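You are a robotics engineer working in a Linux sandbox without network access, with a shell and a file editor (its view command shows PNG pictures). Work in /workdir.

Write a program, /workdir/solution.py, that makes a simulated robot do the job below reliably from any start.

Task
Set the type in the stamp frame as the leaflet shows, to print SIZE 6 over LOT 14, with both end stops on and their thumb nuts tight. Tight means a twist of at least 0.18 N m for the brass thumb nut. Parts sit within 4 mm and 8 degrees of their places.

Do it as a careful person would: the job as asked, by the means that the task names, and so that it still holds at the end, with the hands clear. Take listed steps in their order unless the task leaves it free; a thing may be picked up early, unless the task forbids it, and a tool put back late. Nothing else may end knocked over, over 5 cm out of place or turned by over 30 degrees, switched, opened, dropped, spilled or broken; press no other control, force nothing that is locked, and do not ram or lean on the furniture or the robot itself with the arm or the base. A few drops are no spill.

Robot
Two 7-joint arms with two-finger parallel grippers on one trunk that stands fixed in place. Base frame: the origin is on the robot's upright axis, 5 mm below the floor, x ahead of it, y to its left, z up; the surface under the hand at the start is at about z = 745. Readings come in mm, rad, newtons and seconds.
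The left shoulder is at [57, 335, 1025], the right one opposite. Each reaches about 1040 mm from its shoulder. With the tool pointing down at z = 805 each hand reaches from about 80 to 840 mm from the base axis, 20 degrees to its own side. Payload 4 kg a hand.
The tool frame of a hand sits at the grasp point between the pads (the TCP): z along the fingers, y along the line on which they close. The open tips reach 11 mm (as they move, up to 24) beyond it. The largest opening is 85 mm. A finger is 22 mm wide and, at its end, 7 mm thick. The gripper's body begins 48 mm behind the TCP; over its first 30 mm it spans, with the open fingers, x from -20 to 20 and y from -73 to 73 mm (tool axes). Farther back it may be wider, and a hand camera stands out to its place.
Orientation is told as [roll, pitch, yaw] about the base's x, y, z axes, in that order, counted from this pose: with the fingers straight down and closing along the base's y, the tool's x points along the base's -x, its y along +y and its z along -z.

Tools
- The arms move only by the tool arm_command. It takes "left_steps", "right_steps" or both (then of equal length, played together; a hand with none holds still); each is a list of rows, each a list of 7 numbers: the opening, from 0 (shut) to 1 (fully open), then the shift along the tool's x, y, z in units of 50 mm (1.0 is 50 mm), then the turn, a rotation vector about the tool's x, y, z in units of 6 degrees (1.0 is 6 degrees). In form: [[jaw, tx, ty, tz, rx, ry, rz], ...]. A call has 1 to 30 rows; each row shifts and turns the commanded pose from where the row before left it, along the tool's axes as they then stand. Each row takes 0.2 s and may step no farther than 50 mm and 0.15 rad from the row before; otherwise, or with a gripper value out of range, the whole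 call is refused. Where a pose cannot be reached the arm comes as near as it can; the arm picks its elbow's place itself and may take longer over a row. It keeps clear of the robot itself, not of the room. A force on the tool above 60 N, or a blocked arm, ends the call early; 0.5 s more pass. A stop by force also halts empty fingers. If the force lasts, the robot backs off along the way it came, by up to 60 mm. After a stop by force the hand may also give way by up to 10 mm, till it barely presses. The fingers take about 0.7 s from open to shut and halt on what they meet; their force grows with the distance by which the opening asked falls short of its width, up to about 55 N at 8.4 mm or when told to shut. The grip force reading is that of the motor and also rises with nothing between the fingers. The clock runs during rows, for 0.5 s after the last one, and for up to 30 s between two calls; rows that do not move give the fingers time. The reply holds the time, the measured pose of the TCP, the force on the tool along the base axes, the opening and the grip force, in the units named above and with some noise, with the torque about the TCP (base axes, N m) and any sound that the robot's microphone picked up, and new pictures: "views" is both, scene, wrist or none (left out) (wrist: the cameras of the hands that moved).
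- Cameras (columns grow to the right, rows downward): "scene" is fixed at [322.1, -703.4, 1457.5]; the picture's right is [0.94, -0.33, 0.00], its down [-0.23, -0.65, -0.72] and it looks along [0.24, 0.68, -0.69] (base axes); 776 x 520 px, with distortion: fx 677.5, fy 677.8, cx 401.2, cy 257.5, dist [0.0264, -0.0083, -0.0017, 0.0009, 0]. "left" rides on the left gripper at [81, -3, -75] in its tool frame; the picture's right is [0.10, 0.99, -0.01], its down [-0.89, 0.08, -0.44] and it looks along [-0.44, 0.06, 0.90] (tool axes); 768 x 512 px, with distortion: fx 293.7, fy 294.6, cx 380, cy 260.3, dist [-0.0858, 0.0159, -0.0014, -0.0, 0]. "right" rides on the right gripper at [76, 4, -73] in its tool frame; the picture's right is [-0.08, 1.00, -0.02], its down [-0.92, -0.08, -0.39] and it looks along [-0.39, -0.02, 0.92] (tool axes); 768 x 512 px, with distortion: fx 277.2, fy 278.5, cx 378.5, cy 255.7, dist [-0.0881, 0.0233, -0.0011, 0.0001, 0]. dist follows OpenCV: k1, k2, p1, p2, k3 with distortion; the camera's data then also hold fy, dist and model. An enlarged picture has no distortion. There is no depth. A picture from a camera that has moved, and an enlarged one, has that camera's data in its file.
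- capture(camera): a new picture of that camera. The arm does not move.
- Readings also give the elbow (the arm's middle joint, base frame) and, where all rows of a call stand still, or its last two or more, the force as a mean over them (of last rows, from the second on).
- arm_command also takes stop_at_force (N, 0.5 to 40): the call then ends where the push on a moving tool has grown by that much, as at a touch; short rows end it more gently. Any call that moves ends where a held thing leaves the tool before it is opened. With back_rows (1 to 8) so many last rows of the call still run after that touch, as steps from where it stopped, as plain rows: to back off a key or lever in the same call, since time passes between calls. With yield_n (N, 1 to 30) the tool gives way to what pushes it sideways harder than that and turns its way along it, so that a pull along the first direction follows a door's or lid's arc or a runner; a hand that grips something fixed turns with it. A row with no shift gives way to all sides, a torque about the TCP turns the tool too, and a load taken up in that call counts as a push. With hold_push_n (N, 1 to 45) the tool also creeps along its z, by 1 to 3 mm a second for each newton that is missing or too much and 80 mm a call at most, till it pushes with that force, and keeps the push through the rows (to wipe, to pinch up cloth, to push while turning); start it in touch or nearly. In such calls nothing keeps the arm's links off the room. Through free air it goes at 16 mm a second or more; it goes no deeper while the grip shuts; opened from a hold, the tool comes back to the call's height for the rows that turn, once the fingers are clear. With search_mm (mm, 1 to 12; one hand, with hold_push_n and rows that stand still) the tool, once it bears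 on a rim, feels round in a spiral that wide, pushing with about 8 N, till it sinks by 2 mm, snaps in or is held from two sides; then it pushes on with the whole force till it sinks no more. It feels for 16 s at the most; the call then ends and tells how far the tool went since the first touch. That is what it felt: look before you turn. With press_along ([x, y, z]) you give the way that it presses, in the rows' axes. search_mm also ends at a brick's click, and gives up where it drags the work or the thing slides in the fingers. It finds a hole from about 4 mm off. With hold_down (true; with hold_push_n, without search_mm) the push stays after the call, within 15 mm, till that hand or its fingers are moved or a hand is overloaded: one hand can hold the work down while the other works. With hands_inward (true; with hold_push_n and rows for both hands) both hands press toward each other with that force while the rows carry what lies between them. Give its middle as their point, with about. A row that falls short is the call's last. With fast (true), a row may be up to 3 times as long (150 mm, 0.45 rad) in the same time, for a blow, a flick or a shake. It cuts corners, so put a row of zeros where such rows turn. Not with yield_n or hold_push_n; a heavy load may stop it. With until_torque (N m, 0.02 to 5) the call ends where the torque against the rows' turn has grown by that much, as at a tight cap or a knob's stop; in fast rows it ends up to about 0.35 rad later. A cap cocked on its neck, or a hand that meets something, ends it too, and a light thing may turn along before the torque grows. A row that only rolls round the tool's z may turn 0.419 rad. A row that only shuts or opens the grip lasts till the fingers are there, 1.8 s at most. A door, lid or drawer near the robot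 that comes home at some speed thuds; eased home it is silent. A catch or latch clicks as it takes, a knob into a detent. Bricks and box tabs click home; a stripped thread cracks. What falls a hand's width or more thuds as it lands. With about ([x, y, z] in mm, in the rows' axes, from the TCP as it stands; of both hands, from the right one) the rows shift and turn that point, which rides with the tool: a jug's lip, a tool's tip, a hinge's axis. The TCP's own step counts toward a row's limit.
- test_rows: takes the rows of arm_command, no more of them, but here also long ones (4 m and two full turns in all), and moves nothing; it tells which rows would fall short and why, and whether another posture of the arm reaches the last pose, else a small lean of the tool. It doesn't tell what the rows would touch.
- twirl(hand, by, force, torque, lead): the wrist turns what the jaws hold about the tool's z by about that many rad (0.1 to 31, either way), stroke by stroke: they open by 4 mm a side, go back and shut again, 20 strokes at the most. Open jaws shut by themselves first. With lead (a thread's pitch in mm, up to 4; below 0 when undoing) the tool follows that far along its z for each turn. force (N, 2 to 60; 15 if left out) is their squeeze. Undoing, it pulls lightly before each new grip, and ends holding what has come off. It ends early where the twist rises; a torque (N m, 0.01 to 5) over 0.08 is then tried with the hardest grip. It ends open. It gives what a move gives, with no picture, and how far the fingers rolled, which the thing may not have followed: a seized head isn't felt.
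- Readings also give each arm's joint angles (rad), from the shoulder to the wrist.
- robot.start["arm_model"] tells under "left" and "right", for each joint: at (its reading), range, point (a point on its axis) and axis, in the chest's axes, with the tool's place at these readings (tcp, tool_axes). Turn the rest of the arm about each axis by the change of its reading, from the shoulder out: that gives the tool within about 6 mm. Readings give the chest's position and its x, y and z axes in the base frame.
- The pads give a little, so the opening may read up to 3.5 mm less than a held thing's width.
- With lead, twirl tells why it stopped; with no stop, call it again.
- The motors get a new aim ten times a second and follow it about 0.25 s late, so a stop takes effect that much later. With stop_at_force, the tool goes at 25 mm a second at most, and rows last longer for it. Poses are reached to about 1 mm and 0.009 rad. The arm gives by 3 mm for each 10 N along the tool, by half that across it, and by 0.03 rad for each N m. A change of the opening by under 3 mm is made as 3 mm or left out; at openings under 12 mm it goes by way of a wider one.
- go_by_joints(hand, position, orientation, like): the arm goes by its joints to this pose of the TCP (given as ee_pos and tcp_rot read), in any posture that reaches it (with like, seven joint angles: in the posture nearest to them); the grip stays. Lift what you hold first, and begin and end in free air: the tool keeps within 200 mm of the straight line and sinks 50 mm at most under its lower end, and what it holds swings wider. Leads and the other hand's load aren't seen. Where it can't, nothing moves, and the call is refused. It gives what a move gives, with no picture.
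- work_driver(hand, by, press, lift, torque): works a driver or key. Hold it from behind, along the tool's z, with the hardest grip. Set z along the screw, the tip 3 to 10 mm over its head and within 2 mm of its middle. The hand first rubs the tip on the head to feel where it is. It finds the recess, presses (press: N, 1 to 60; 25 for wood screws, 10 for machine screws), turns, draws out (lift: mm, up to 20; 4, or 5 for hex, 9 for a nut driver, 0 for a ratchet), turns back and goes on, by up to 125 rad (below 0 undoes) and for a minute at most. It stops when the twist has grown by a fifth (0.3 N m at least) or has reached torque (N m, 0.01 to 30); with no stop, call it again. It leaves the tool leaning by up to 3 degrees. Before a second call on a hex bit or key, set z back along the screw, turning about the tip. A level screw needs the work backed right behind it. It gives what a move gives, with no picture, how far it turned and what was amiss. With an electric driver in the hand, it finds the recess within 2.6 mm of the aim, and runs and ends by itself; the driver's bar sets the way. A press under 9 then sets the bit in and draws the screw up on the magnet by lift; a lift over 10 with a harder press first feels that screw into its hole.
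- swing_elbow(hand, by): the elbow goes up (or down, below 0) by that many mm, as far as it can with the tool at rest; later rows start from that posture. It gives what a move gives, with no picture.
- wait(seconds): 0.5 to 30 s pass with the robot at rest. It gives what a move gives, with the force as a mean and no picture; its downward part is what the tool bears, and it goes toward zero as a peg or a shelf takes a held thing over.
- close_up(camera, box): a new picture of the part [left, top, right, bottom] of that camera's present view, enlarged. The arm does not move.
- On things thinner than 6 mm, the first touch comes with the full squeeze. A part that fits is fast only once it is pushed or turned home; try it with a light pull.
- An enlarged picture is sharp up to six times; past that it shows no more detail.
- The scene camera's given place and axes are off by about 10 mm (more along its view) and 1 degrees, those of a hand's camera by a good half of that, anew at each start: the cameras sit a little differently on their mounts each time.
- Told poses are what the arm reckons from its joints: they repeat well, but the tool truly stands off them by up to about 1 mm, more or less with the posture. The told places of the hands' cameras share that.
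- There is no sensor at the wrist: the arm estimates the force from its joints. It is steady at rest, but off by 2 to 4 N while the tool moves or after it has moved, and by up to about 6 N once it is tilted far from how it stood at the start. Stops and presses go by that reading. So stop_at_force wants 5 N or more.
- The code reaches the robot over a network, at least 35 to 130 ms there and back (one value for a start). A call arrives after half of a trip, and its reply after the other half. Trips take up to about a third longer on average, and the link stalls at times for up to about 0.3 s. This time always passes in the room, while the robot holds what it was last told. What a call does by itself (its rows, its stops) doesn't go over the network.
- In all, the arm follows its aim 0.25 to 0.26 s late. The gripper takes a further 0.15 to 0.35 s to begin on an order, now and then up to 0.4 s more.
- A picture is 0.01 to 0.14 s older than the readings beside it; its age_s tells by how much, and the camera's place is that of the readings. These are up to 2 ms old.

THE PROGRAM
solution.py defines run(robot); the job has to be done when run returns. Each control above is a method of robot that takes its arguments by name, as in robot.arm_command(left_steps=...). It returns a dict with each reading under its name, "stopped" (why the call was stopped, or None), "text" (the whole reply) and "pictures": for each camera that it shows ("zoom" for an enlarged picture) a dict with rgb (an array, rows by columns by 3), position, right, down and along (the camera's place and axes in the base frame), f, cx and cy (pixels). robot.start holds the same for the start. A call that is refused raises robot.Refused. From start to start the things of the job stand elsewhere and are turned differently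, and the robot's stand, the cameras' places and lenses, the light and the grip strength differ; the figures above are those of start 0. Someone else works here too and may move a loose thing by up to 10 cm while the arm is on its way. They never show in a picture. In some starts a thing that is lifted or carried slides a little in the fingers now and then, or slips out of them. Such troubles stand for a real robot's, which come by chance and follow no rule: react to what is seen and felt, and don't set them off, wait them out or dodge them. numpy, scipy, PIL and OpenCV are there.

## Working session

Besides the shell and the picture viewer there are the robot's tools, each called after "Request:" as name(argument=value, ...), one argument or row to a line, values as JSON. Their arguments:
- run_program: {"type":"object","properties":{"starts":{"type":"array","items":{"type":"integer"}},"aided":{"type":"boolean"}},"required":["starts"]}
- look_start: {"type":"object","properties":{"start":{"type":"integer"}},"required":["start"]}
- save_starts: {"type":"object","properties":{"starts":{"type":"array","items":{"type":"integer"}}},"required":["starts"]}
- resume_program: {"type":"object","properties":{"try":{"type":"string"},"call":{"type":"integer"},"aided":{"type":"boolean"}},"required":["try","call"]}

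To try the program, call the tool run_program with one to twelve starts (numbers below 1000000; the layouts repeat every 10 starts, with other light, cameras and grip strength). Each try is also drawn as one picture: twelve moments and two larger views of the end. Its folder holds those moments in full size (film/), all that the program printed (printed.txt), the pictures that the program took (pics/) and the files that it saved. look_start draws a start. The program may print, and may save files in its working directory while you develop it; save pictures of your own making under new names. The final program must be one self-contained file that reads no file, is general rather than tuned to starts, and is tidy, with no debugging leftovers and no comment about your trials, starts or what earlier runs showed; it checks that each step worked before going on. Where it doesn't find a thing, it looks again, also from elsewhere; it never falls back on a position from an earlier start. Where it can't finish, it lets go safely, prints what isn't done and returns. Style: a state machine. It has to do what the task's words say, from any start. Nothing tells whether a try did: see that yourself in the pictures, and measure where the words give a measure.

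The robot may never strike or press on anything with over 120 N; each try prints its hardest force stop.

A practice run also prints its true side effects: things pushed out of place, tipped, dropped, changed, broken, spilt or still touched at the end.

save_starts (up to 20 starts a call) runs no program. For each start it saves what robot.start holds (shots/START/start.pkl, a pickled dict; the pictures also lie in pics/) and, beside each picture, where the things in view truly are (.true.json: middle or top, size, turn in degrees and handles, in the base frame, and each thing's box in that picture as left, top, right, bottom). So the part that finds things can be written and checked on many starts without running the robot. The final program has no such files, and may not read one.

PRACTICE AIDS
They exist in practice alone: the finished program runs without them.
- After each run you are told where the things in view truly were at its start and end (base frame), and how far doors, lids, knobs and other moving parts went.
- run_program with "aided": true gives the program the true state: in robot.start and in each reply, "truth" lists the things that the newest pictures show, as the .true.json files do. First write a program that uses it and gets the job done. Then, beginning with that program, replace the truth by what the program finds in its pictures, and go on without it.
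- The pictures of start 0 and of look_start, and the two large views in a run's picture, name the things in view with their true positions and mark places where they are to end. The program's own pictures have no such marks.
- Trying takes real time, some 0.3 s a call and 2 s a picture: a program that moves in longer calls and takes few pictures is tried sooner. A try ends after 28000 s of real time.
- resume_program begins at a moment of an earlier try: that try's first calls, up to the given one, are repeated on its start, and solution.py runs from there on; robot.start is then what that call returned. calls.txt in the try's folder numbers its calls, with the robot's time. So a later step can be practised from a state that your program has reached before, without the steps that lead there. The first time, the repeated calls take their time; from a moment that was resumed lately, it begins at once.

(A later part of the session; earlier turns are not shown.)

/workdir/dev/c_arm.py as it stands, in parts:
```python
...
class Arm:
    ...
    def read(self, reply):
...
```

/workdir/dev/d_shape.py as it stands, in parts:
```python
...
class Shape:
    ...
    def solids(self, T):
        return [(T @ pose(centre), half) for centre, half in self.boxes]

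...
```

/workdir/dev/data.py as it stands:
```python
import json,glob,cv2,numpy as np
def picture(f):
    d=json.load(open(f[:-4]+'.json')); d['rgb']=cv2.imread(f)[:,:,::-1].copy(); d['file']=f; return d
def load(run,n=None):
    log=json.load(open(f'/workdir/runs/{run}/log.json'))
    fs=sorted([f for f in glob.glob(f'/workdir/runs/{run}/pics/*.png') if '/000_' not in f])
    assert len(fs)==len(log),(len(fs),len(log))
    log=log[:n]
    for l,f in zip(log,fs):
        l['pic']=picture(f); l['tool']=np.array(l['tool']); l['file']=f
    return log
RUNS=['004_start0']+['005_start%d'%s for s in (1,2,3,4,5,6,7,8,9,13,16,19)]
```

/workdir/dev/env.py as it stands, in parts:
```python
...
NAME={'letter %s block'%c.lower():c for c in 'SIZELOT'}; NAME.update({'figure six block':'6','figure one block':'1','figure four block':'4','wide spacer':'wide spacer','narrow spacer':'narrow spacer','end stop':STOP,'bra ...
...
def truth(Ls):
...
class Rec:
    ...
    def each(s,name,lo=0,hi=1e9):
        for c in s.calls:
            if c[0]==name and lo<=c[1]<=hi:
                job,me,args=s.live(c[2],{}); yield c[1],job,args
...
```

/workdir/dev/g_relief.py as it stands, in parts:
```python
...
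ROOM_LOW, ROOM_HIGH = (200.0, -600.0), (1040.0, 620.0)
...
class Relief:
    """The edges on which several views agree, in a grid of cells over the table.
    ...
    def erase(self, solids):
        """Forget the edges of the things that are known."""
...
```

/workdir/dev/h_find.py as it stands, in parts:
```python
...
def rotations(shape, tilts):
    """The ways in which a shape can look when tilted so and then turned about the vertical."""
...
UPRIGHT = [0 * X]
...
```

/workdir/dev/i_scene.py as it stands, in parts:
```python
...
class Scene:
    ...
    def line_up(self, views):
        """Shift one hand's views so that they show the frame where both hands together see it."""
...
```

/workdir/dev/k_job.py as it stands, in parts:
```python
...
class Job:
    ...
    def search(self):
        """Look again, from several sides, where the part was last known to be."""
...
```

```bash
cd /workdir; cat > /tmp/d.py <<'E'
exec(open('/workdir/dev/env.py').read())
for run in sys.argv[1:]:
  R=Rec(run)
  for n,job,args in R.each('find_parts',14,14):
    views=args[0]; sc=job.scene; sc.line_up(views[:7]); sc.line_up(views[7:])
    relief = Relief(views, (*ROOM_LOW, sc.table), (*ROOM_HIGH, sc.table + 80), (1.5, 1.5, 2.5))
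    relief.erase(sc.frame.solids(sc.frame_pose))
    options=[(s,r) for s in dict.fromkeys(p.shape for p in sc.parts) for r in rotations(s,UPRIGHT)]
    S=[]; f=relief.spots
    relief.spots=lambda p,c:(S.append(f(p,c)),S[-1])[1]
    t0=time.time(); rk=relief.search(options,250); dt=time.time()-t0
    sp=relief.low[:2]+relief.cell[:2]*S[0]; rp=np.array([k[0][2][:2,3] for k in rk])
    tr={}
    for v in views:
        for t in R.truth.get(v.n,[]):
            if t['name'] in NAME and 'frame' not in t['name'] and t['tilt']<3: tr[tuple(np.round(t['centre'],-1))]=t
    o=[]
    for t in tr.values():
        a,b=(np.flatnonzero(np.linalg.norm(q-t['centre'][:2],axis=1)<5) for q in (sp,rp))
        o.append((a[0] if len(a) else 999,b[0] if len(b) else 999,NAME[t['name']][:6]))
    print(run,'%ds'%dt,sorted(o)[-3:],max(o,key=lambda x:x[1]),flush=True)
    if run=='026_start65':
        top=abs(relief.edges).max(2); im=cv2.cvtColor((top*400).clip(0,255).astype(np.uint8),8)
        for i,c in enumerate(S[0][:60]): cv2.circle(im,(int(c[1]),int(c[0])),2,(0,0,255),-1)
        cv2.imwrite('/workdir/v/rel.png',cv2.resize(im,None,fx=1.6,fy=1.6))
E
L=$(ls runs | grep -E "^(019_start25|020|023|026)" | grep -v -E "020_start36|026_start(47|50)"); A=$(echo "$L" | sed -n '1~2p'); B=$(echo "$L" | sed -n '2~2p'); export OMP_NUM_THREADS=1; python3 /tmp/d.py $A > /tmp/b1 2>&1 & python3 /tmp/d.py $B > /tmp/b2 2>&1; wait; sort /tmp/b1 /tmp/b2
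```

```text
019_start25 6s [(18, 13, 'wide s'), (19, 18, 'narrow'), (66, 16, 'I')] (19, 18, 'narrow')
020_start30 6s [(14, 14, 'I'), (16, 16, 'narrow'), (20, 13, 'wide s')] (16, 16, 'narrow')
020_start31 7s [(20, 13, 'I'), (27, 9, '1'), (66, 14, 'wide s')] (16, 15, 'narrow')
020_start32 6s [(13, 12, '1'), (14, 13, 'wide s'), (17, 15, 'I')] (17, 15, 'I')
020_start33 6s [(13, 15, 'I'), (25, 14, 'narrow'), (999, 999, 'wide s')] (999, 999, 'wide s')
020_start34 6s [(15, 15, 'I'), (18, 14, 'L'), (23, 13, 'narrow')] (15, 15, 'I')
020_start35 6s [(16, 13, 'wide s'), (22, 18, 'narrow'), (59, 16, 'I')] (22, 18, 'narrow')
020_start37 6s [(13, 15, 'narrow'), (18, 13, 'wide s'), (20, 14, 'I')] (13, 15, 'narrow')
020_start38 6s [(16, 14, 'narrow'), (23, 12, 'I'), (999, 999, 'end st')] (999, 999, 'end st')
020_start39 6s [(12, 13, 'narrow'), (13, 12, '1'), (15, 15, 'I')] (15, 15, 'I')
023_start36 6s [(12, 8, 'L'), (14, 14, 'I'), (16, 13, 'narrow')] (14, 14, 'I')
023_start41 6s [(18, 9, '1'), (19, 15, 'I'), (73, 14, 'wide s')] (19, 15, 'I')
023_start45 6s [(15, 18, 'narrow'), (21, 14, 'wide s'), (41, 13, 'I')] (15, 18, 'narrow')
023_start47 6s [(13, 14, 'narrow'), (20, 13, 'wide s'), (22, 16, 'I')] (22, 16, 'I')
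023_start50 6s [(13, 14, 'narrow'), (15, 15, 'I'), (21, 13, 'wide s')] (15, 15, 'I')
023_start53 6s [(13, 13, 'I'), (17, 14, 'narrow'), (999, 22, 'wide s')] (999, 22, 'wide s')
023_start55 6s [(15, 13, 'wide s'), (32, 18, 'narrow'), (46, 15, 'I')] (32, 18, 'narrow')
023_start58 6s [(14, 12, '1'), (15, 15, 'narrow'), (23, 14, 'I')] (15, 15, 'narrow')
026_start43 6s [(13, 13, 'narrow'), (15, 14, 'I'), (999, 999, 'wide s')] (999, 999, 'wide s')
026_start44 6s [(13, 13, 'wide s'), (14, 15, 'I'), (22, 14, 'narrow')] (14, 15, 'I')
026_start46 6s [(12, 13, 'wide s'), (14, 15, 'I'), (15, 14, 'narrow')] (14, 15, 'I')
026_start48 5s [(14, 12, '1'), (16, 15, 'narrow'), (27, 13, 'I')] (16, 15, 'narrow')
026_start51 6s [(18, 9, '1'), (23, 14, 'I'), (58, 13, 'wide s')] (13, 15, 'narrow')
026_start52 6s [(13, 12, 'wide s'), (14, 13, '1'), (18, 15, 'I')] (18, 15, 'I')
026_start59 6s [(12, 12, '1'), (13, 14, 'narrow'), (15, 15, 'I')] (15, 15, 'I')
026_start65 6s [(16, 13, 'wide s'), (22, 18, 'narrow'), (62, 15, 'I')] (22, 18, 'narrow')
```

View /workdir/v/rel.png

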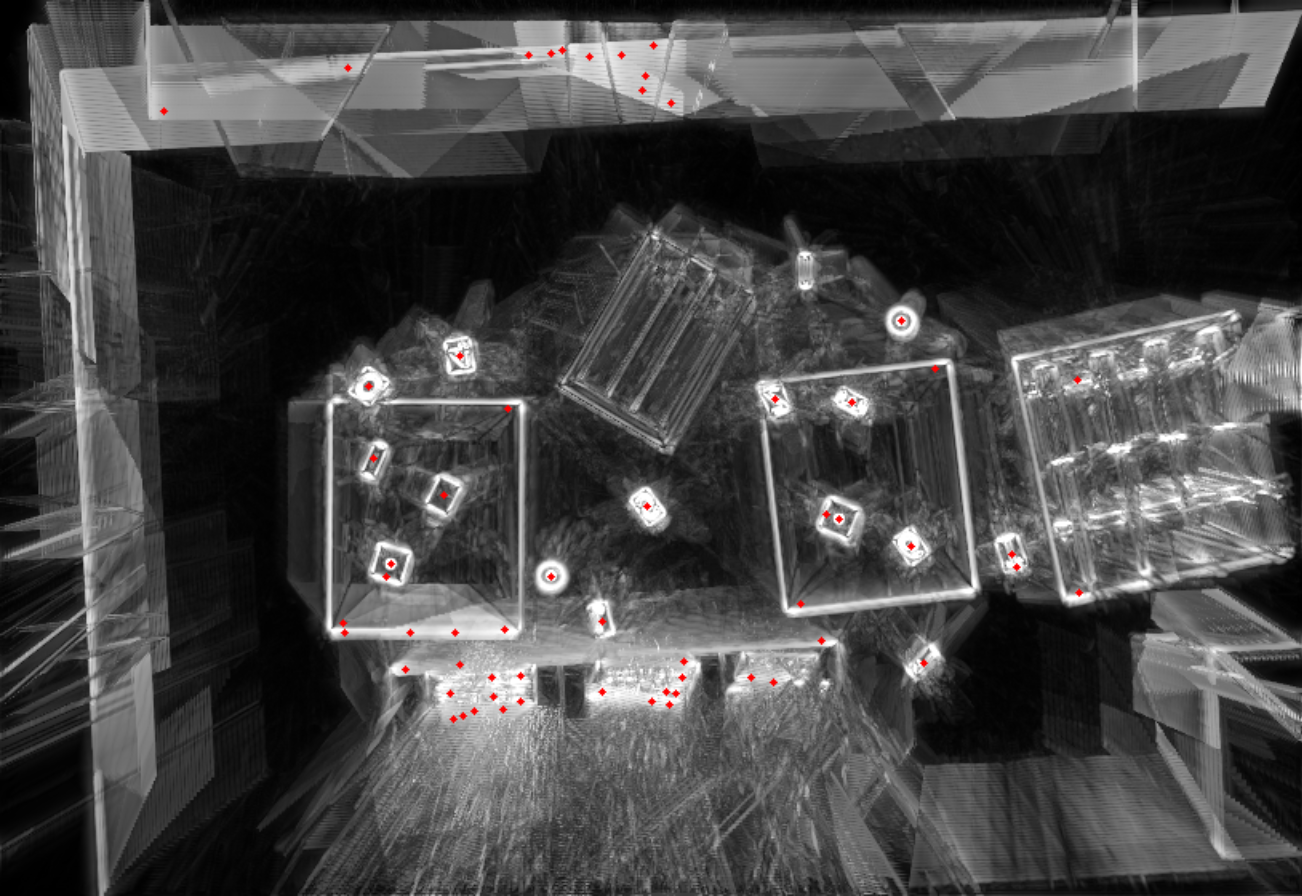

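```bash
cd /workdir && ls dev && wc -l dev/[a-k]_*.py && cat dev/h_find.py
```

```text
a_geom.py
b_view.py
base.py
build.sh
c_arm.py
cal0.pkl
cal1.pkl
col.pkl
cut.sh
d_shape.py
data.py
e_fit.py
env.py
f_cal.py
frames.pkl
g_relief.py
h_find.py
i_scene.py
j_plan.py
k_job.py
log.py
meas.pkl
mont.py
pics.py
pts.pkl
scenes.pkl
short.sh
sub.py
t_cal.py
t_cal2.py
t_end.py
t_find.py
t_held.py
t_meas.py
t_plan.py
things.pkl
x_collect.py
x_drop.py
x_drop2.py
x_geo.py
x_nut.py
x_phys.py
x_phys2.py
x_reach.py
x_twist.py
z_dev.py
    85 dev/a_geom.py
    89 dev/b_view.py
   179 dev/c_arm.py
   301 dev/d_shape.py
   172 dev/e_fit.py
    90 dev/f_cal.py
    94 dev/g_relief.py
   110 dev/h_find.py
   203 dev/i_scene.py
   204 dev/j_plan.py
   504 dev/k_job.py
  2031 total
def nearest_views(views, point, count):
    """The closest views that show the whole of a small thing at the point."""
    showing = [view for view in views if view.shows(point + 16 * ring(6)).sum() >= 5]
    distances = [np.linalg.norm(view.eye - point) for view in showing]
    return [showing[i] for rank, i in enumerate(np.argsort(distances)[:count])
            if rank < 3 or distances[i] < 1.5 * min(distances)]


def find_frame(views):
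    """The empty frame's pose, the share of its edges that the views show, and its scale."""
    low, high = np.add(TABLE_RANGE, RAIL_TOP)
    relief = Relief(views, (*ROOM_LOW, low), (*ROOM_HIGH, high), (2.5, 2.5, 3.0), 0.04)
    options = [(frame_shape(scale), turn(yaw * Z)) for yaw in np.radians(range(0, 180, 3)) for scale in (0.94, 1, 1.06)]
    found = [(np.eye(4), 0.0, 1.0)]
    for (_, shape, guess), *_ in relief.search(options, 8)[:1]:
        near = nearest_views(views, guess[:3, 3], 6)
        for flip, shift in itertools.product(HALF_TURNS[:2], (-11, -5, 0, 5, 11) if near else ()):
            T, scale = guess @ pose(shift * X, flip), shape.scale
            for reaches in ((5, 3), (2,), (1.5,)):
                T, _ = fit(frame_shape(scale), T, near, reaches, LEVEL)
                scale *= 1 + stretch(frame_shape(scale), T, near, [(1, 1, 1)])[0]
            found.append((*fit(frame_shape(scale), T, near, (1.5,), LEVEL), scale))
    return max(found, key=lambda option: option[1])


def find_moved(shape, views, table):
    """Where a large thing now stands on the table, and the share of its edges that the views show."""
    relief = Relief(views, (*ROOM_LOW, table + 10), (*ROOM_HIGH, table + 55), (2.0, 2.0, 2.5), 0.06)
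    found = [(np.eye(4), 0.0)]
    for ranking in relief.search([(shape, turn(yaw * Z)) for yaw in np.radians(range(0, 360, 2))], 8)[:2]:
        guess = pose((*ranking[0][2][:2, 3], table), ranking[0][2][:3, :3])
        near = nearest_views(views, guess[:3, 3], 6)
        found += [fit(shape, guess @ pose(shift * X, flip), near, (5, 3, 2, 1.5, 1.5), ON_TABLE)
                  for flip in HALF_TURNS[:2] for shift in (-7, 0, 7)]
    return max(found, key=lambda option: option[1])


def rotations(shape, tilts):
    """The ways in which a shape can look when tilted so and then turned about the vertical."""
    found = []
    for tilt, yaw in itertools.product(tilts, np.radians(range(0, 360, 10))):
        rotation = turn(yaw * Z) @ turn(tilt)
        if not any(shape.angle_between(rotation, other) < 0.1 for other in found):
            found.append(rotation)
    return found


UPRIGHT = [0 * X]
TOPPLED = [angle * axis for axis in (X, Y) for angle in (0.4, -0.4, np.pi / 2, -np.pi / 2, np.pi)]


def merit(shape, T, share, views, solids=()):
    return min(share / 0.5, 1 + share / 10) * likeness(shape, T, views, solids)


def depth_in(solids, points):
    """How deep the deepest of the points lies in one of the boxes; negative if all lie outside."""
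    return max(((half - abs(apply(inverse(T), points))).min(1).max() for T, half in solids), default=-99)


def best_face(shape, T, views, solids, odds):
    """Of all the faces on which a thing may lie, the pose that suits the views best."""
    options, faces = [], []
    for rotation in sorted(Rotation.create_group("O").as_matrix(), key=np.trace, reverse=True):
        if all(shape.angle_between(rotation, other) > 0.1 for other in faces):
            faces.append(rotation)
    for start, rotation in itertools.product([T, levelled(T)][:1 + (abs(T[2, :3]).max() < 0.999)], faces):
        guess = start @ pose(rotation=rotation)
        guess[2, 3] += (abs(start[2, :3]) - abs(guess[2, :3])) @ shape.half
        guess, share = fit(shape, guess, views, (4, 3, 2, 1.5, 1), sliding(guess, (X, Y, Z), Z), solids)
        options.append((share * likeness(shape, guess, views, solids, True) * (odds(shape, guess) + 0.01), guess))
    LOG('  faces',shape.name,np.round([o[0] for o in options][:1]+sorted([o[0] for o in options][1:])[::-1][:2],2))
    return max(options, key=lambda option: option[0])[1]


def find_things(relief, views, shapes, odds, solids):
    """Poses for the shapes, or None where there is none; `odds` tells how likely a pose is at all."""
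    pool, found = [], [None] * len(shapes)

    def likely(shape, T):
        others = [(other, S) for other, S in zip(shapes, found) if S is not None and gap(T, S)[0] < 40]
        return all(gap(T, S)[0] > 11 and depth_in(other.solids(S), apply(T, shape.core)) < 0.5
                   for other, S in others) and odds(shape, T)

    for tilts, tries, enough in ((UPRIGHT, 2, 0.8), (TOPPLED, 8, 0.55)):
        missing = dict.fromkeys(shape for shape, T in zip(shapes, found) if T is None)
        options = [(shape, rotation) for shape in missing for rotation in rotations(shape, tilts)]
        rankings = relief.search(options, 60) if options else []
        rankings = (ranking for ranking in rankings if any(likely(shape, T) for _, shape, T in ranking[:3]))
        for ranking in itertools.islice(rankings, len(missing) + 8):
            tried = []
            for _, shape, T in ranking:
                if len(tried) < tries and not any(shape is other and shape.angle_between(T[:3, :3], rotation) < 0.5
                                                  for other, rotation in tried):
                    tried.append((shape, T[:3, :3]))
                    near = nearest_views(views, T[:3, 3], 6)
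                    if len(near) >= 2:
                        T, share = fit_resting(shape, T, near, solids)
                        pool.append((merit(shape, T, share, near, solids) * odds(shape, T), share, shape, T, near))
        pool.sort(key=lambda option: -option[0] - 0.3 * option[1])
        for _, share, shape, T, near in pool:
            wanted = [i for i, other in enumerate(shapes) if other is shape and found[i] is None]
            if wanted and likely(shape, T) * merit(shape, T, share, near, solids) > enough:
                if shape.name in (*SPACERS, NUT) or (shape.name in TYPE and T[2, 2] < 0.7):
                    T = best_face(shape, T, near, solids, odds)
                found[wanted[0]], solids = T, solids + shape.solids(T)
    LOG('pool',[(p[2].name[:4],round(p[0],2),p[3][:3,3].round().astype(int),round(p[3][2,2],1)) for p in pool[:len(shapes)+4]],[T is not None for T in found])
    return found
```

```bash
cd /workdir && cat dev/g_relief.py && cat dev/t_find.py && cat dev/build.sh dev/sub.py
```

```text
# ---------------------------------------------------------------- searching several views at once

ROOM_LOW, ROOM_HIGH = (200.0, -600.0), (1040.0, 620.0)
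TABLE_RANGE = (705.0, 780.0)


class Relief:
    """The edges on which several views agree, in a grid of cells over the table.

    Each cell holds a complex number: its size tells how many views show an edge
    there, its angle is twice that of the edge's normal.
    """

    def __init__(self, views, low, high, cell, faintest=0.1):
        self.low, self.cell = np.array(low, float), np.array(cell, float)
        self.count = np.ceil((high - self.low) / self.cell).astype(int)
        x, y, levels = (self.low[i] + self.cell[i] * np.arange(self.count[i]) for i in range(3))
        ground = np.stack(np.broadcast_arrays(x[:, None], y, levels[0]), -1)
        total = np.zeros((len(levels), len(x), len(y), 3), np.float32)
        for view in views:
            tone = sample(view.tone, view.project(ground))
            slope = sum(part * cv2.Sobel(tone, -1, *order, scale=0.25) for part, order in ((1, (0, 1)), (1j, (1, 0))))
            edges = (slope ** 2).mean(2)
            edges /= abs(edges) + faintest ** 2
            steepness = unit(view.eye - ground)[..., 2]
            weight = ndimage.minimum_filter(view.shows(ground), 3) * steepness ** 2
            layer = (np.dstack([edges.real, edges.imag, np.ones(edges.shape)]) * weight[..., None]).astype(np.float32)
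            row, column, _ = (view.eye - self.low) / self.cell
            for sums, z in zip(total, levels):
                k = (view.eye[2] - z) / (view.eye[2] - levels[0])
                sums += cv2.warpAffine(layer, np.array([[k, 0, (1 - k) * column], [0, k, (1 - k) * row]]),
                                       (len(y), len(x)))
        self.edges = np.zeros(self.count, np.complex64)
        for level, sums in enumerate(total):
            mean = sums[..., :2] / (sums[..., 2:] + 0.4)
            mean -= cv2.GaussianBlur(mean, (0, 0), 5)
            self.edges[..., level] = mean[..., 0] + 1j * mean[..., 1]

    def erase(self, solids):
        """Forget the edges of the things that are known."""
        for T, half in solids:
            outline = (apply(T, corners(-half - 2, half + 2)) - self.low) / self.cell
            low, high = np.clip([outline.min(0), outline.max(0) + 1], 0, self.count).astype(int)
            cells = np.mgrid[tuple(map(slice, low, high))].reshape(3, -1).T
            inside = (abs(apply(inverse(T), self.low + self.cell * cells)) < half + 2).all(1)
            self.edges[tuple(cells[inside].T)] = 0

    def points(self):
        """The places where the views clearly agree on an edge."""
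        strength = abs(self.edges)
        best = strength.max(2)
        cells = np.argwhere((best > 0.35) & ((strength > best[..., None] - 0.15).sum(2) <= 5))
        return self.low + self.cell * np.c_[cells, strength.argmax(2)[tuple(cells.T)]]

    def spots(self, patterns, count):
        """The cells, seen from above, at which any of the patterns fits best."""
        top = np.take_along_axis(self.edges, abs(self.edges).argmax(2)[..., None], 2)[..., 0]
        size = [fft.next_fast_len(n + 30) for n in top.shape]
        spectrum, response = fft.fft2(top, size), np.zeros(size, np.float32)
        for cells, codes in patterns:
            kernel = np.zeros(size, np.complex64)
            kernel[-cells[:, 0], -cells[:, 1]] = codes
            response = np.maximum(response, fft.ifft2(spectrum * fft.fft2(kernel)).real)
        response = response[:len(top), :top.shape[1]]
        peaks = np.argwhere((response == ndimage.maximum_filter(response, 11)) & (response > 0.1))
        return peaks[np.argsort(-response[tuple(peaks.T)])[:count]]

    def search(self, options, count):
        """For each likely spot, the options (shape, rotation) as (score, shape, pose), best first."""
        patterns, tops = [], []
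        for shape, rotation in options:
            points, tangents, _, weights = shape.seen_from(5000 * rotation[2])
            points, codes = points @ rotation.T, -weights * (tangents @ rotation.T @ (1, -1j, 0)) ** 2
            tops.append(np.median(points[:, 2]) * Z)
            cells, first = np.unique(np.round((points - tops[-1]) / self.cell).astype(int), axis=0, return_index=True)
            patterns.append((cells, codes[first] / np.linalg.norm(codes[first])))
        cells, columns = np.unique(np.concatenate([p[0] for p in patterns]), axis=0, return_inverse=True)
        starts = np.cumsum([0] + [len(p[0]) for p in patterns])
        matrix = sparse.csr_matrix((np.concatenate([p[1] for p in patterns]), columns.ravel(), starts), dtype=np.complex64)
        margin = abs(cells).max(0) + (2, 2, 0)
        rankings = []
        for spot in self.spots(patterns[::2], count):
            places = np.mgrid[-2:3, -2:3, :self.count[2]].reshape(3, -1).T
            rows = [np.arange(a - m, b + m) for a, b, m in zip((*spot, 0), (*spot + 1, self.count[2]), margin)]
            inside = [(row >= 0) & (row < n) for row, n in zip(rows, self.count)]
            block = self.edges[np.ix_(*(row * ok for row, ok in zip(rows, inside)))] * np.einsum("i,j,k->ijk", *inside)
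            strides = np.array([block[0].size, block.shape[2], 1])
            scores = (matrix @ block.ravel()[(cells @ strides)[:, None] + (places + margin) @ strides]).real
            best = self.low + self.cell * (places[scores.argmax(1)] + (*spot, 0)) - tops
            rankings.append([(scores[i].max(), options[i][0], pose(best[i], options[i][1]))
                             for i in np.argsort(-scores.max(1))[:80]])
        return sorted(rankings, key=lambda ranking: -ranking[0][0])


# replays find_parts of runs and compares with the truth
exec(open('/workdir/dev/env.py').read())
L=[]
def LOG(*a,**k): L.append(a)
for run in sys.argv[1:]:
    run,*rg=run.split(':'); R=Rec(run)
    for n,job,args in R.each('find_parts',*map(int,rg)):
        sc=job.scene; sc.empty_places=getattr(sc,'empty_places',[]); views=args[0]; old={id(p):p.pose for p in sc.parts}; L.clear(); t0=time.time()
        if len(views)==14: sc.line_up(views[:7]); sc.line_up(views[7:])
        sc.find_parts(*args)
        tr=[t for v in views for t in R.truth.get(v.n,[]) if t['name'] in NAME]
        o=''
        for p in sc.parts:
            if p.seated: continue
            ts=[t for t in tr if NAME[t['name']]==p.shape.name]
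            if p.lost: o+=' LOST %s%s'%(p.shape.name,[(t['centre'],t['tilt']) for t in ts[-1:]])
            elif p.pose is not old[id(p)] and tr:
                if not ts: o+=' ?%s'%p.shape.name*(p.shape.name!=NUT); continue
                t=min(ts,key=lambda t:np.linalg.norm(t['centre']-p.pose[:3,3])); d=np.linalg.norm(t['centre']-p.pose[:3,3])
                tilt=np.degrees(np.arccos(np.clip(p.pose[2,2],-1,1))); e=abs(tilt-t['tilt'])
                if p.shape.name not in TYPE and p.shape.name!=NUT: e=min(e,abs(180-tilt-t['tilt']))
                if (d>4 or e>12) and not (p.shape.name==NUT and d>30): o+=' BAD %s d%.1f tilt%d/%d'%(p.shape.name,d,tilt,t['tilt'])
        print(run,n,'%ds'%(time.time()-t0),o,flush=True)
cd /workdir; cat dev/a_*.py dev/log.py dev/[b-k]_*.py dev/z_dev.py $1 > solution.py; python -c "import ast;ast.parse(open('solution.py').read())"
def sub(f,a,b):
    s=open('/workdir/dev/'+f).read(); assert s.count(a)==1,(f,a,s.count(a)); open('/workdir/dev/'+f,'w').write(s.replace(a,b))
```

```bash
cd /workdir && cat dev/a_geom.py dev/b_view.py dev/c_arm.py
```

```text
import contextlib
import enum
import functools
import itertools
from dataclasses import dataclass

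import cv2
import numpy as np
from scipy import fft, ndimage, optimize, sparse
from scipy.spatial import KDTree
from scipy.spatial.transform import Rotation

# ---------------------------------------------------------------- geometry

X, Y, Z = np.eye(3)
TOOL_DOWN = np.diag([-1.0, 1.0, -1.0])


def unit(v):
    return v / np.maximum(np.linalg.norm(v, axis=-1, keepdims=True), 1e-12)


def wrap(angle):
    return (angle + np.pi) % (2 * np.pi) - np.pi


def turn(vector):
    """Rotation matrix of a rotation vector."""
    return cv2.Rodrigues(np.asarray(vector, float))[0]


def turn_vector(matrix):
    return Rotation.from_matrix(matrix).as_rotvec()


def swing(a, b):
    """Rotation vector of the shortest turn from direction a to direction b."""
    axis = np.cross(a, b)
    return unit(axis) * np.arctan2(np.linalg.norm(axis), a @ b)


def pose(position=(0, 0, 0), rotation=np.eye(3)):
    T = np.eye(4)
    T[:3, :3], T[:3, 3] = rotation, position
    return T


def inverse(T):
    return pose(-T[:3, :3].T @ T[:3, 3], T[:3, :3].T)


def apply(T, points):
    return np.asarray(points, float) @ T[:3, :3].T + T[:3, 3]


def shifted(T, shift):
    return pose(T[:3, 3] + shift, T[:3, :3])


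def gap(A, B):
    """Distance and angle between two poses."""
    return (np.linalg.norm(A[:3, 3] - B[:3, 3]),
            np.linalg.norm(turn_vector(A[:3, :3].T @ B[:3, :3])))


def nudge(x):
    """Small change of pose: a shift in mm and a turn in hundredths of a radian."""
    return pose(x[:3], turn(x[3:6] / 100))


def downward(step):
    """Rotations of a tool that points straight down, so many degrees apart."""
    return [turn(yaw * Z) @ TOOL_DOWN for yaw in np.radians(range(0, 360, step))]


def corners(low, high):
    return np.array(list(itertools.product(*zip(low, high))), float)


def box_surface(low, high, pitch):
    axes = [np.linspace(a, b, int((b - a) / pitch) + 2) for a, b in zip(low, high)]
    grid = np.stack(np.meshgrid(*axes), -1).reshape(-1, 3)
    return grid[((grid == low) | (grid == high)).any(1)]


# ---------------------------------------------------------------- pictures

class View:
    """A picture with its camera model; `mount` corrects the told pose, `cast` the colours."""

    def __init__(self, picture, mount=np.eye(4), cast=0):
        self.rgb = np.ascontiguousarray(picture["rgb"])
        self.tone = np.log(cv2.GaussianBlur(self.rgb.astype(np.float32), (0, 0), 0.6) + 15) - np.float32(cast)
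        self.size = np.array(self.rgb.shape[1::-1])
        self.focal = np.array([picture["f"], picture.get("fy", picture["f"])])
        self.centre = np.array([picture["cx"], picture["cy"]]) - 0.5
        self.dist = np.array(picture.get("dist", np.zeros(5)), float)
        axes = np.array([picture[name] for name in ("right", "down", "along")]).T
        self.told = pose(picture["position"], Rotation.from_matrix(axes).as_matrix())
        self.set_mount(mount)
        self.clear = np.pad(np.ones(self.size[::-1] - 8, np.uint8), 4)

    def place(self, T):
        self.pose, self.eye = T, T[:3, 3]

    def set_mount(self, mount):
        self.place(self.told @ mount)

    def project(self, points):
        local = (np.asarray(points, float) - self.eye) @ self.pose[:3, :3]
        flat = local[..., :2] / np.maximum(local[..., 2:], 1.0)
        x, y = flat[..., 0], flat[..., 1]
        k1, k2, p1, p2, k3 = self.dist
        r2 = np.minimum(x * x + y * y, 4.0)
        radial = 1 + r2 * (k1 + r2 * (k2 + r2 * k3))
        bent = np.stack([x * radial + 2 * p1 * x * y + p2 * (r2 + 2 * x * x),
                         y * radial + 2 * p2 * x * y + p1 * (r2 + 2 * y * y)], -1)
        return bent * self.focal + self.centre

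    def mask_fingers(self, tool, opening, margin=2.0):
        """Mark the pixels that the hand's own fingers cover."""
        covered = np.pad(np.zeros(self.size[::-1] - 2, np.uint8), 1, constant_values=1)
        for piece in finger_pieces(opening):
            first, second = np.triu_indices(len(piece), 1)
            outline = self.project(apply(tool, np.linspace(piece[first], piece[second], 5).reshape(-1, 3)))
            cv2.fillConvexPoly(covered, cv2.convexHull(outline.astype(np.int32)), 1)
        size = 2 * round(margin * self.focal[0] / 110) + 1
        self.clear = 1 - cv2.dilate(covered, cv2.getStructuringElement(cv2.MORPH_ELLIPSE, (size, size)))

    def shows(self, points):
        ahead = unit(np.asarray(points) - self.eye) @ self.pose[:3, 2] > 0.47
        return ahead & (sample(self.clear, self.project(points)) > 0)

    def local_rays(self, pixels):
        bent = (np.asarray(pixels, float).reshape(-1, 1, 2) - self.centre) / self.focal
        flat = cv2.undistortPointsIter(bent, np.eye(3), self.dist, None, None,
                                       (cv2.TERM_CRITERIA_COUNT, 30, 0)).reshape(-1, 2)
        return unit(np.c_[flat, np.ones(len(flat))])


def sample(image, pixels):
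    """Image values at an array of pixel positions of any shape."""
    flat = pixels.reshape(-1, 2).astype(np.float32)
    padded = np.resize(flat, (len(flat) // 256 + 1, 256, 2))
    values = cv2.remap(image, padded, None, cv2.INTER_LINEAR, borderMode=cv2.BORDER_REPLICATE)
    return values.reshape(-1, *image.shape[2:])[:len(flat)].reshape(*pixels.shape[:-1], *image.shape[2:])


def find_edges(view, points, tangents, reach):
    """Search across each projected edge point for the picture's nearest strong edge.

    Returns the pixels found, the normals (scaled to mm per pixel) and the edges' strengths.
    """
    pixels = view.project(points)
    along = unit(view.project(points + 0.5 * tangents) - pixels)
    normals = along[:, ::-1] * [1, -1]
    per_mm = view.focal[0] / ((points - view.eye) @ view.pose[:3, 2])
    span = np.maximum(reach * per_mm, 2.5)
    ticks = np.linspace(-1, 1, 33)
    spread = np.maximum(0.5 * per_mm, 0.8)[:, None] * np.arange(-2, 3)
    grid = (pixels[:, None, None] + (span[:, None] * ticks)[:, :, None, None] * normals[:, None, None]
            + spread[:, None, :, None] * along[:, None, None])
    profile = sample(view.tone, grid).mean(2)
    slope = np.linalg.norm(ndimage.gaussian_filter1d(profile, max(1.0, 9 / np.median(span)), 1, 1, mode="nearest"), axis=2)
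    slope *= 16 / span[:, None]
    before, here, after = slope[:, :-2], slope[:, 1:-1], slope[:, 2:]
    merit = (here >= before) * (here > after) * here / (here + 0.05) * np.exp(-ticks[1:-1] ** 2)
    rows, best = np.arange(len(points)), merit.argmax(1)
    before, here, after = before[rows, best], here[rows, best], after[rows, best]
    fine = np.clip(0.5 * (after - before) / np.maximum(2 * here - before - after, 1e-9), -1, 1)
    found = pixels + normals * (span * (ticks[best + 1] + fine / 16))[:, None]
    return found, normals / per_mm[:, None], here ** 2 / (here ** 2 + 0.025 ** 2)


# ---------------------------------------------------------------- arms

WIDE_OPEN = 85.0
USUAL_SWIVEL = 0.4  # how far the elbow leans outward
# A place for the left hand, mirrored for the right one, and the joint angles that leave most freedom there.
READY, READY_JOINTS = (480, 240, 1040), [-0.3, 0.45, -0.8, 1.5, 0.35, 1.35, 2.6]


class Arm:
    """One arm: its readings, its commanded pose and what it can reach."""

    def __init__(self, robot, name):
        self.robot, self.name = robot, name
        self.side = 1.0 if name == "left" else -1.0
        self.mount, self.cast, self.out_of_reach = None, None, []
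        self.read(robot.start)
        self.home = pose(np.multiply(READY, (1, self.side, 1)), TOOL_DOWN)
        self.aim, self.opening = self.pose, WIDE_OPEN
        model = robot.start["arm_model"][name]
        chest = pose(robot.start["chest position"], np.array(robot.start["chest axes"]).T)
        points, tcp = apply(chest, model["point"]), apply(chest, model["tcp"])
        self.shoulder, elbow, wrist = points[1], points[3], points[5]
        self.upper = np.linalg.norm(elbow - self.shoulder)
        self.fore = np.linalg.norm(wrist - elbow)
        self.hand = np.linalg.norm(tcp - wrist)
        self.roll_sign = np.sign(chest[:3, :3] @ model["axis"][6] @ self.pose[:3, 2])
        self.roll_zero = 0.0
        self.roll_zero = self.joints[6] - self.posture(self.pose, self.swivel())[2] + np.pi * (self.joints[5] < 0)

    def read(self, reply):
        rotation = Rotation.from_euler("xyz", reply[self.name + "_tcp_rot"]).as_matrix()
        self.pose = pose(reply[self.name + "_ee_pos"], rotation @ TOOL_DOWN)
        self.force = np.array(reply[self.name + "_ft_force"])
        self.width = reply[self.name + "_width"]
        self.joints = reply[self.name + "_joint angles"]
        self.elbow = np.array(reply[self.name + "_elbow"])
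        return reply

    def elbow_plane(self, T):
        wrist = T[:3, 3] - self.hand * T[:3, 2]
        along = unit(wrist - self.shoulder)
        outward = self.side * unit(np.cross(Z, along))
        return wrist, along, self.side * np.cross(along, outward), outward

    def swivel(self):
        _, _, up, outward = self.elbow_plane(self.pose)
        upper_arm = self.elbow - self.shoulder
        return np.arctan2(upper_arm @ outward, upper_arm @ up)

    def elbow_and_wrist(self, T, swivel=USUAL_SWIVEL):
        wrist, along, up, outward = self.elbow_plane(T)
        span = np.linalg.norm(wrist - self.shoulder)
        ahead = (span ** 2 + self.upper ** 2 - self.fore ** 2) / (2 * span)
        aside = np.sqrt(max(self.upper ** 2 - ahead ** 2, 0.0))
        return self.shoulder + ahead * along + aside * (np.cos(swivel) * up + np.sin(swivel) * outward), wrist

    def posture(self, T, swivel=USUAL_SWIVEL):
        """With the tool at T: spare reach, the wrist's bend and roll, and how far it bends inward."""
        elbow, wrist = self.elbow_and_wrist(T, swivel)
        spare = self.upper + self.fore - np.linalg.norm(wrist - self.shoulder)
        forearm = unit(wrist - elbow) @ T[:3, :3]
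        roll = wrap(self.roll_zero - self.roll_sign * np.arctan2(forearm[1], forearm[0]))
        inward = unit(np.cross(np.cross(wrist - elbow, self.shoulder - elbow), wrist - elbow))
        return spare, np.arccos(forearm[2]), roll, inward @ T[:3, 2]

    def body(self, T):
        """With the tool at T: the middles of balls of about 100 mm that cover arm, hand and camera."""
        bends = [self.shoulder, *self.elbow_and_wrist(T), apply(T, -50 * Z)]
        return np.r_[np.linspace(bends[:-1], bends[1:], 8).reshape(-1, 3), apply(T, [(70, 0, -96), (45, 0, -157)])]

    def between(self, A, B, step, roll):
        """Poses from A to B, turning the way round that keeps the last joint in its range."""
        lean = swing(A[:3, 2], B[:3, 2])
        twist = turn_vector((turn(lean) @ A[:3, :3]).T @ B[:3, :3])[2]
        shift = B[:3, 3] - A[:3, 3]
        options = []
        for angle in (twist, twist - np.copysign(2 * np.pi, twist)):
            count = int(max(np.linalg.norm(shift) / step, np.hypot(np.linalg.norm(lean), angle) / 0.145)) + 1
            poses = [pose(A[:3, 3] + t * shift, turn(t * lean) @ A[:3, :3] @ turn(t * angle * Z))
                     for t in np.arange(1, count + 1) / count]
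            end = np.unwrap([roll] + [self.posture(T, self.swivel())[2] for T in poses])[-1]
            options.append((abs(end) + 0.05 * abs(angle), poses, end))
            if abs(end) < 2.9:
                break
        return min(options, key=lambda option: option[0])[1:]

    def strain(self, T):
        """How awkward a tool pose is: 0 where it is easy, infinite where it is out of reach."""
        if any(np.less(gap(T, missed), (50, 0.5)).all() for missed in self.out_of_reach):
            return np.inf
        spare, bend, roll, inward = self.posture(T)
        own_side = (T[:3, 3] - self.hand * T[:3, 2]) @ (0.6, self.side, 0)
        margins = np.array([(spare - 14) / 40, (480 - spare) / 60, min(bend - 0.35, inward - 0.15) / 0.3,
                            (2.0 - bend) / 0.2, (2.8 - abs(roll)) / 0.4, (own_side + 50) / 100])
        return np.sum(np.maximum(1 - margins, 0) ** 2) if margins.min() > 0 else np.inf

    def path(self, targets, step=45.0):
        poses, roll = [self.aim], self.joints[6]
        for target in targets:
            more, roll = self.between(poses[-1], target, step, roll)
            poses += more
        return poses

    def rows(self, poses):
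        steps = [inverse(A) @ B for A, B in zip(poses, poses[1:])]
        return [[float(v) for v in (self.opening / WIDE_OPEN, *S[:3, 3] / 50, *np.degrees(turn_vector(S[:3, :3])) / 6)]
                for S in steps]

    def move(self, *targets, opening=None, step=45.0, rest=0, **options):
        """Go through the targets; tells whether the tool got to the last of them."""
        if opening is not None:
            self.opening = opening
        poses = self.path(targets, step)
        rows = self.rows(poses + poses[-1:] * rest)
        for first in range(0, len(rows), 30):
            reply = self.read(self.robot.arm_command(**{self.name + "_steps": rows[first:first + 30]}, **options))
            if reply["stopped"]:
                break
        distance, angle = gap(self.pose, poses[-1])
        LOG('  mv',self.name[0],len(rows),poses[-1][:3,3].round(1),'err',(self.pose[:3,3]-poses[-1][:3,3]).round(1),round(angle,3),'F',self.force,'w',self.width,'q',self.joints[4:],options or '',reply=reply)
        arrived = not reply["stopped"] and distance < 7 and angle < 0.05
        self.aim = poses[-1] if arrived and distance < 2.5 and angle < 0.025 else self.pose
        return arrived

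    def shift(self, way, **options):
        return self.move(shifted(self.aim, way), **options)

    def steer(self, target, **options):
        """Go to a pose nearby, making up for what the tool lags behind its aim."""
        return self.move(self.aim @ inverse(self.pose) @ target, **options)

    def settle(self, target):
        """Bring the tool onto a pose nearby as exactly as the arm allows."""
        for _ in range(3):
            distance, angle = gap(self.pose, target)
            if distance < 0.4 and angle < 0.008:
                break
            self.steer(target)

    def unwind(self):
        """If the shoulder or the wrist is flipped over, or the elbow hangs, take up a plain posture."""
        if min(self.joints[1], self.joints[5]) < 0.1 or abs(self.joints[4]) > 2.2 or abs(self.swivel()) > 1.5:
            LOG('UNWIND',self.name,self.joints,self.swivel())
            self.move(pose(self.home[:3, 3], self.aim[:3, :3]))
            with contextlib.suppress(self.robot.Refused):
                self.read(self.robot.go_by_joints(
                    hand=self.name, position=self.home[:3, 3].tolist(), orientation=[0, 0, 0], like=READY_JOINTS))
            LOG('UNWOUND',self.joints,self.swivel())
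            self.aim = self.pose

    def set_opening(self, opening):
        self.move(self.aim, opening=opening, rest=1)

    def twirl(self, angle, pitch, torque, squeeze):
        """Screw on what is between the fingers; tells whether the torque was reached."""
        reply = self.read(self.robot.twirl(hand=self.name, by=float(angle), lead=pitch, torque=torque, force=squeeze))
        LOG('  twirl',(self.pose[:3,3]-self.aim[:3,3]).round(1),reply['left_ft_force'],reply['right_ft_force'],reply=reply)
        self.aim, self.opening = self.pose, self.width
        return "torque" in (reply["stopped"] or "")

    def picture(self):
        return self.robot.capture(camera=self.name)["pictures"][self.name]

    def view_of(self, picture, tool):
        view = View(picture, self.mount, self.cast)
        view.mask_fingers(tool, self.width)
        return view

    def look(self):
        return self.view_of(self.picture(), self.pose)

    def look_closely(self, view, points):
        """An enlarged picture of the points, which the present view shows."""
        pixels = view.project(points)
        box = np.clip([pixels.min(0) - 15, pixels.max(0) + 15], 0, view.size).ravel()
        reply = self.robot.close_up(camera=self.name, box=[int(v) for v in box])
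        return self.view_of(reply["pictures"]["zoom"], self.pose)
```

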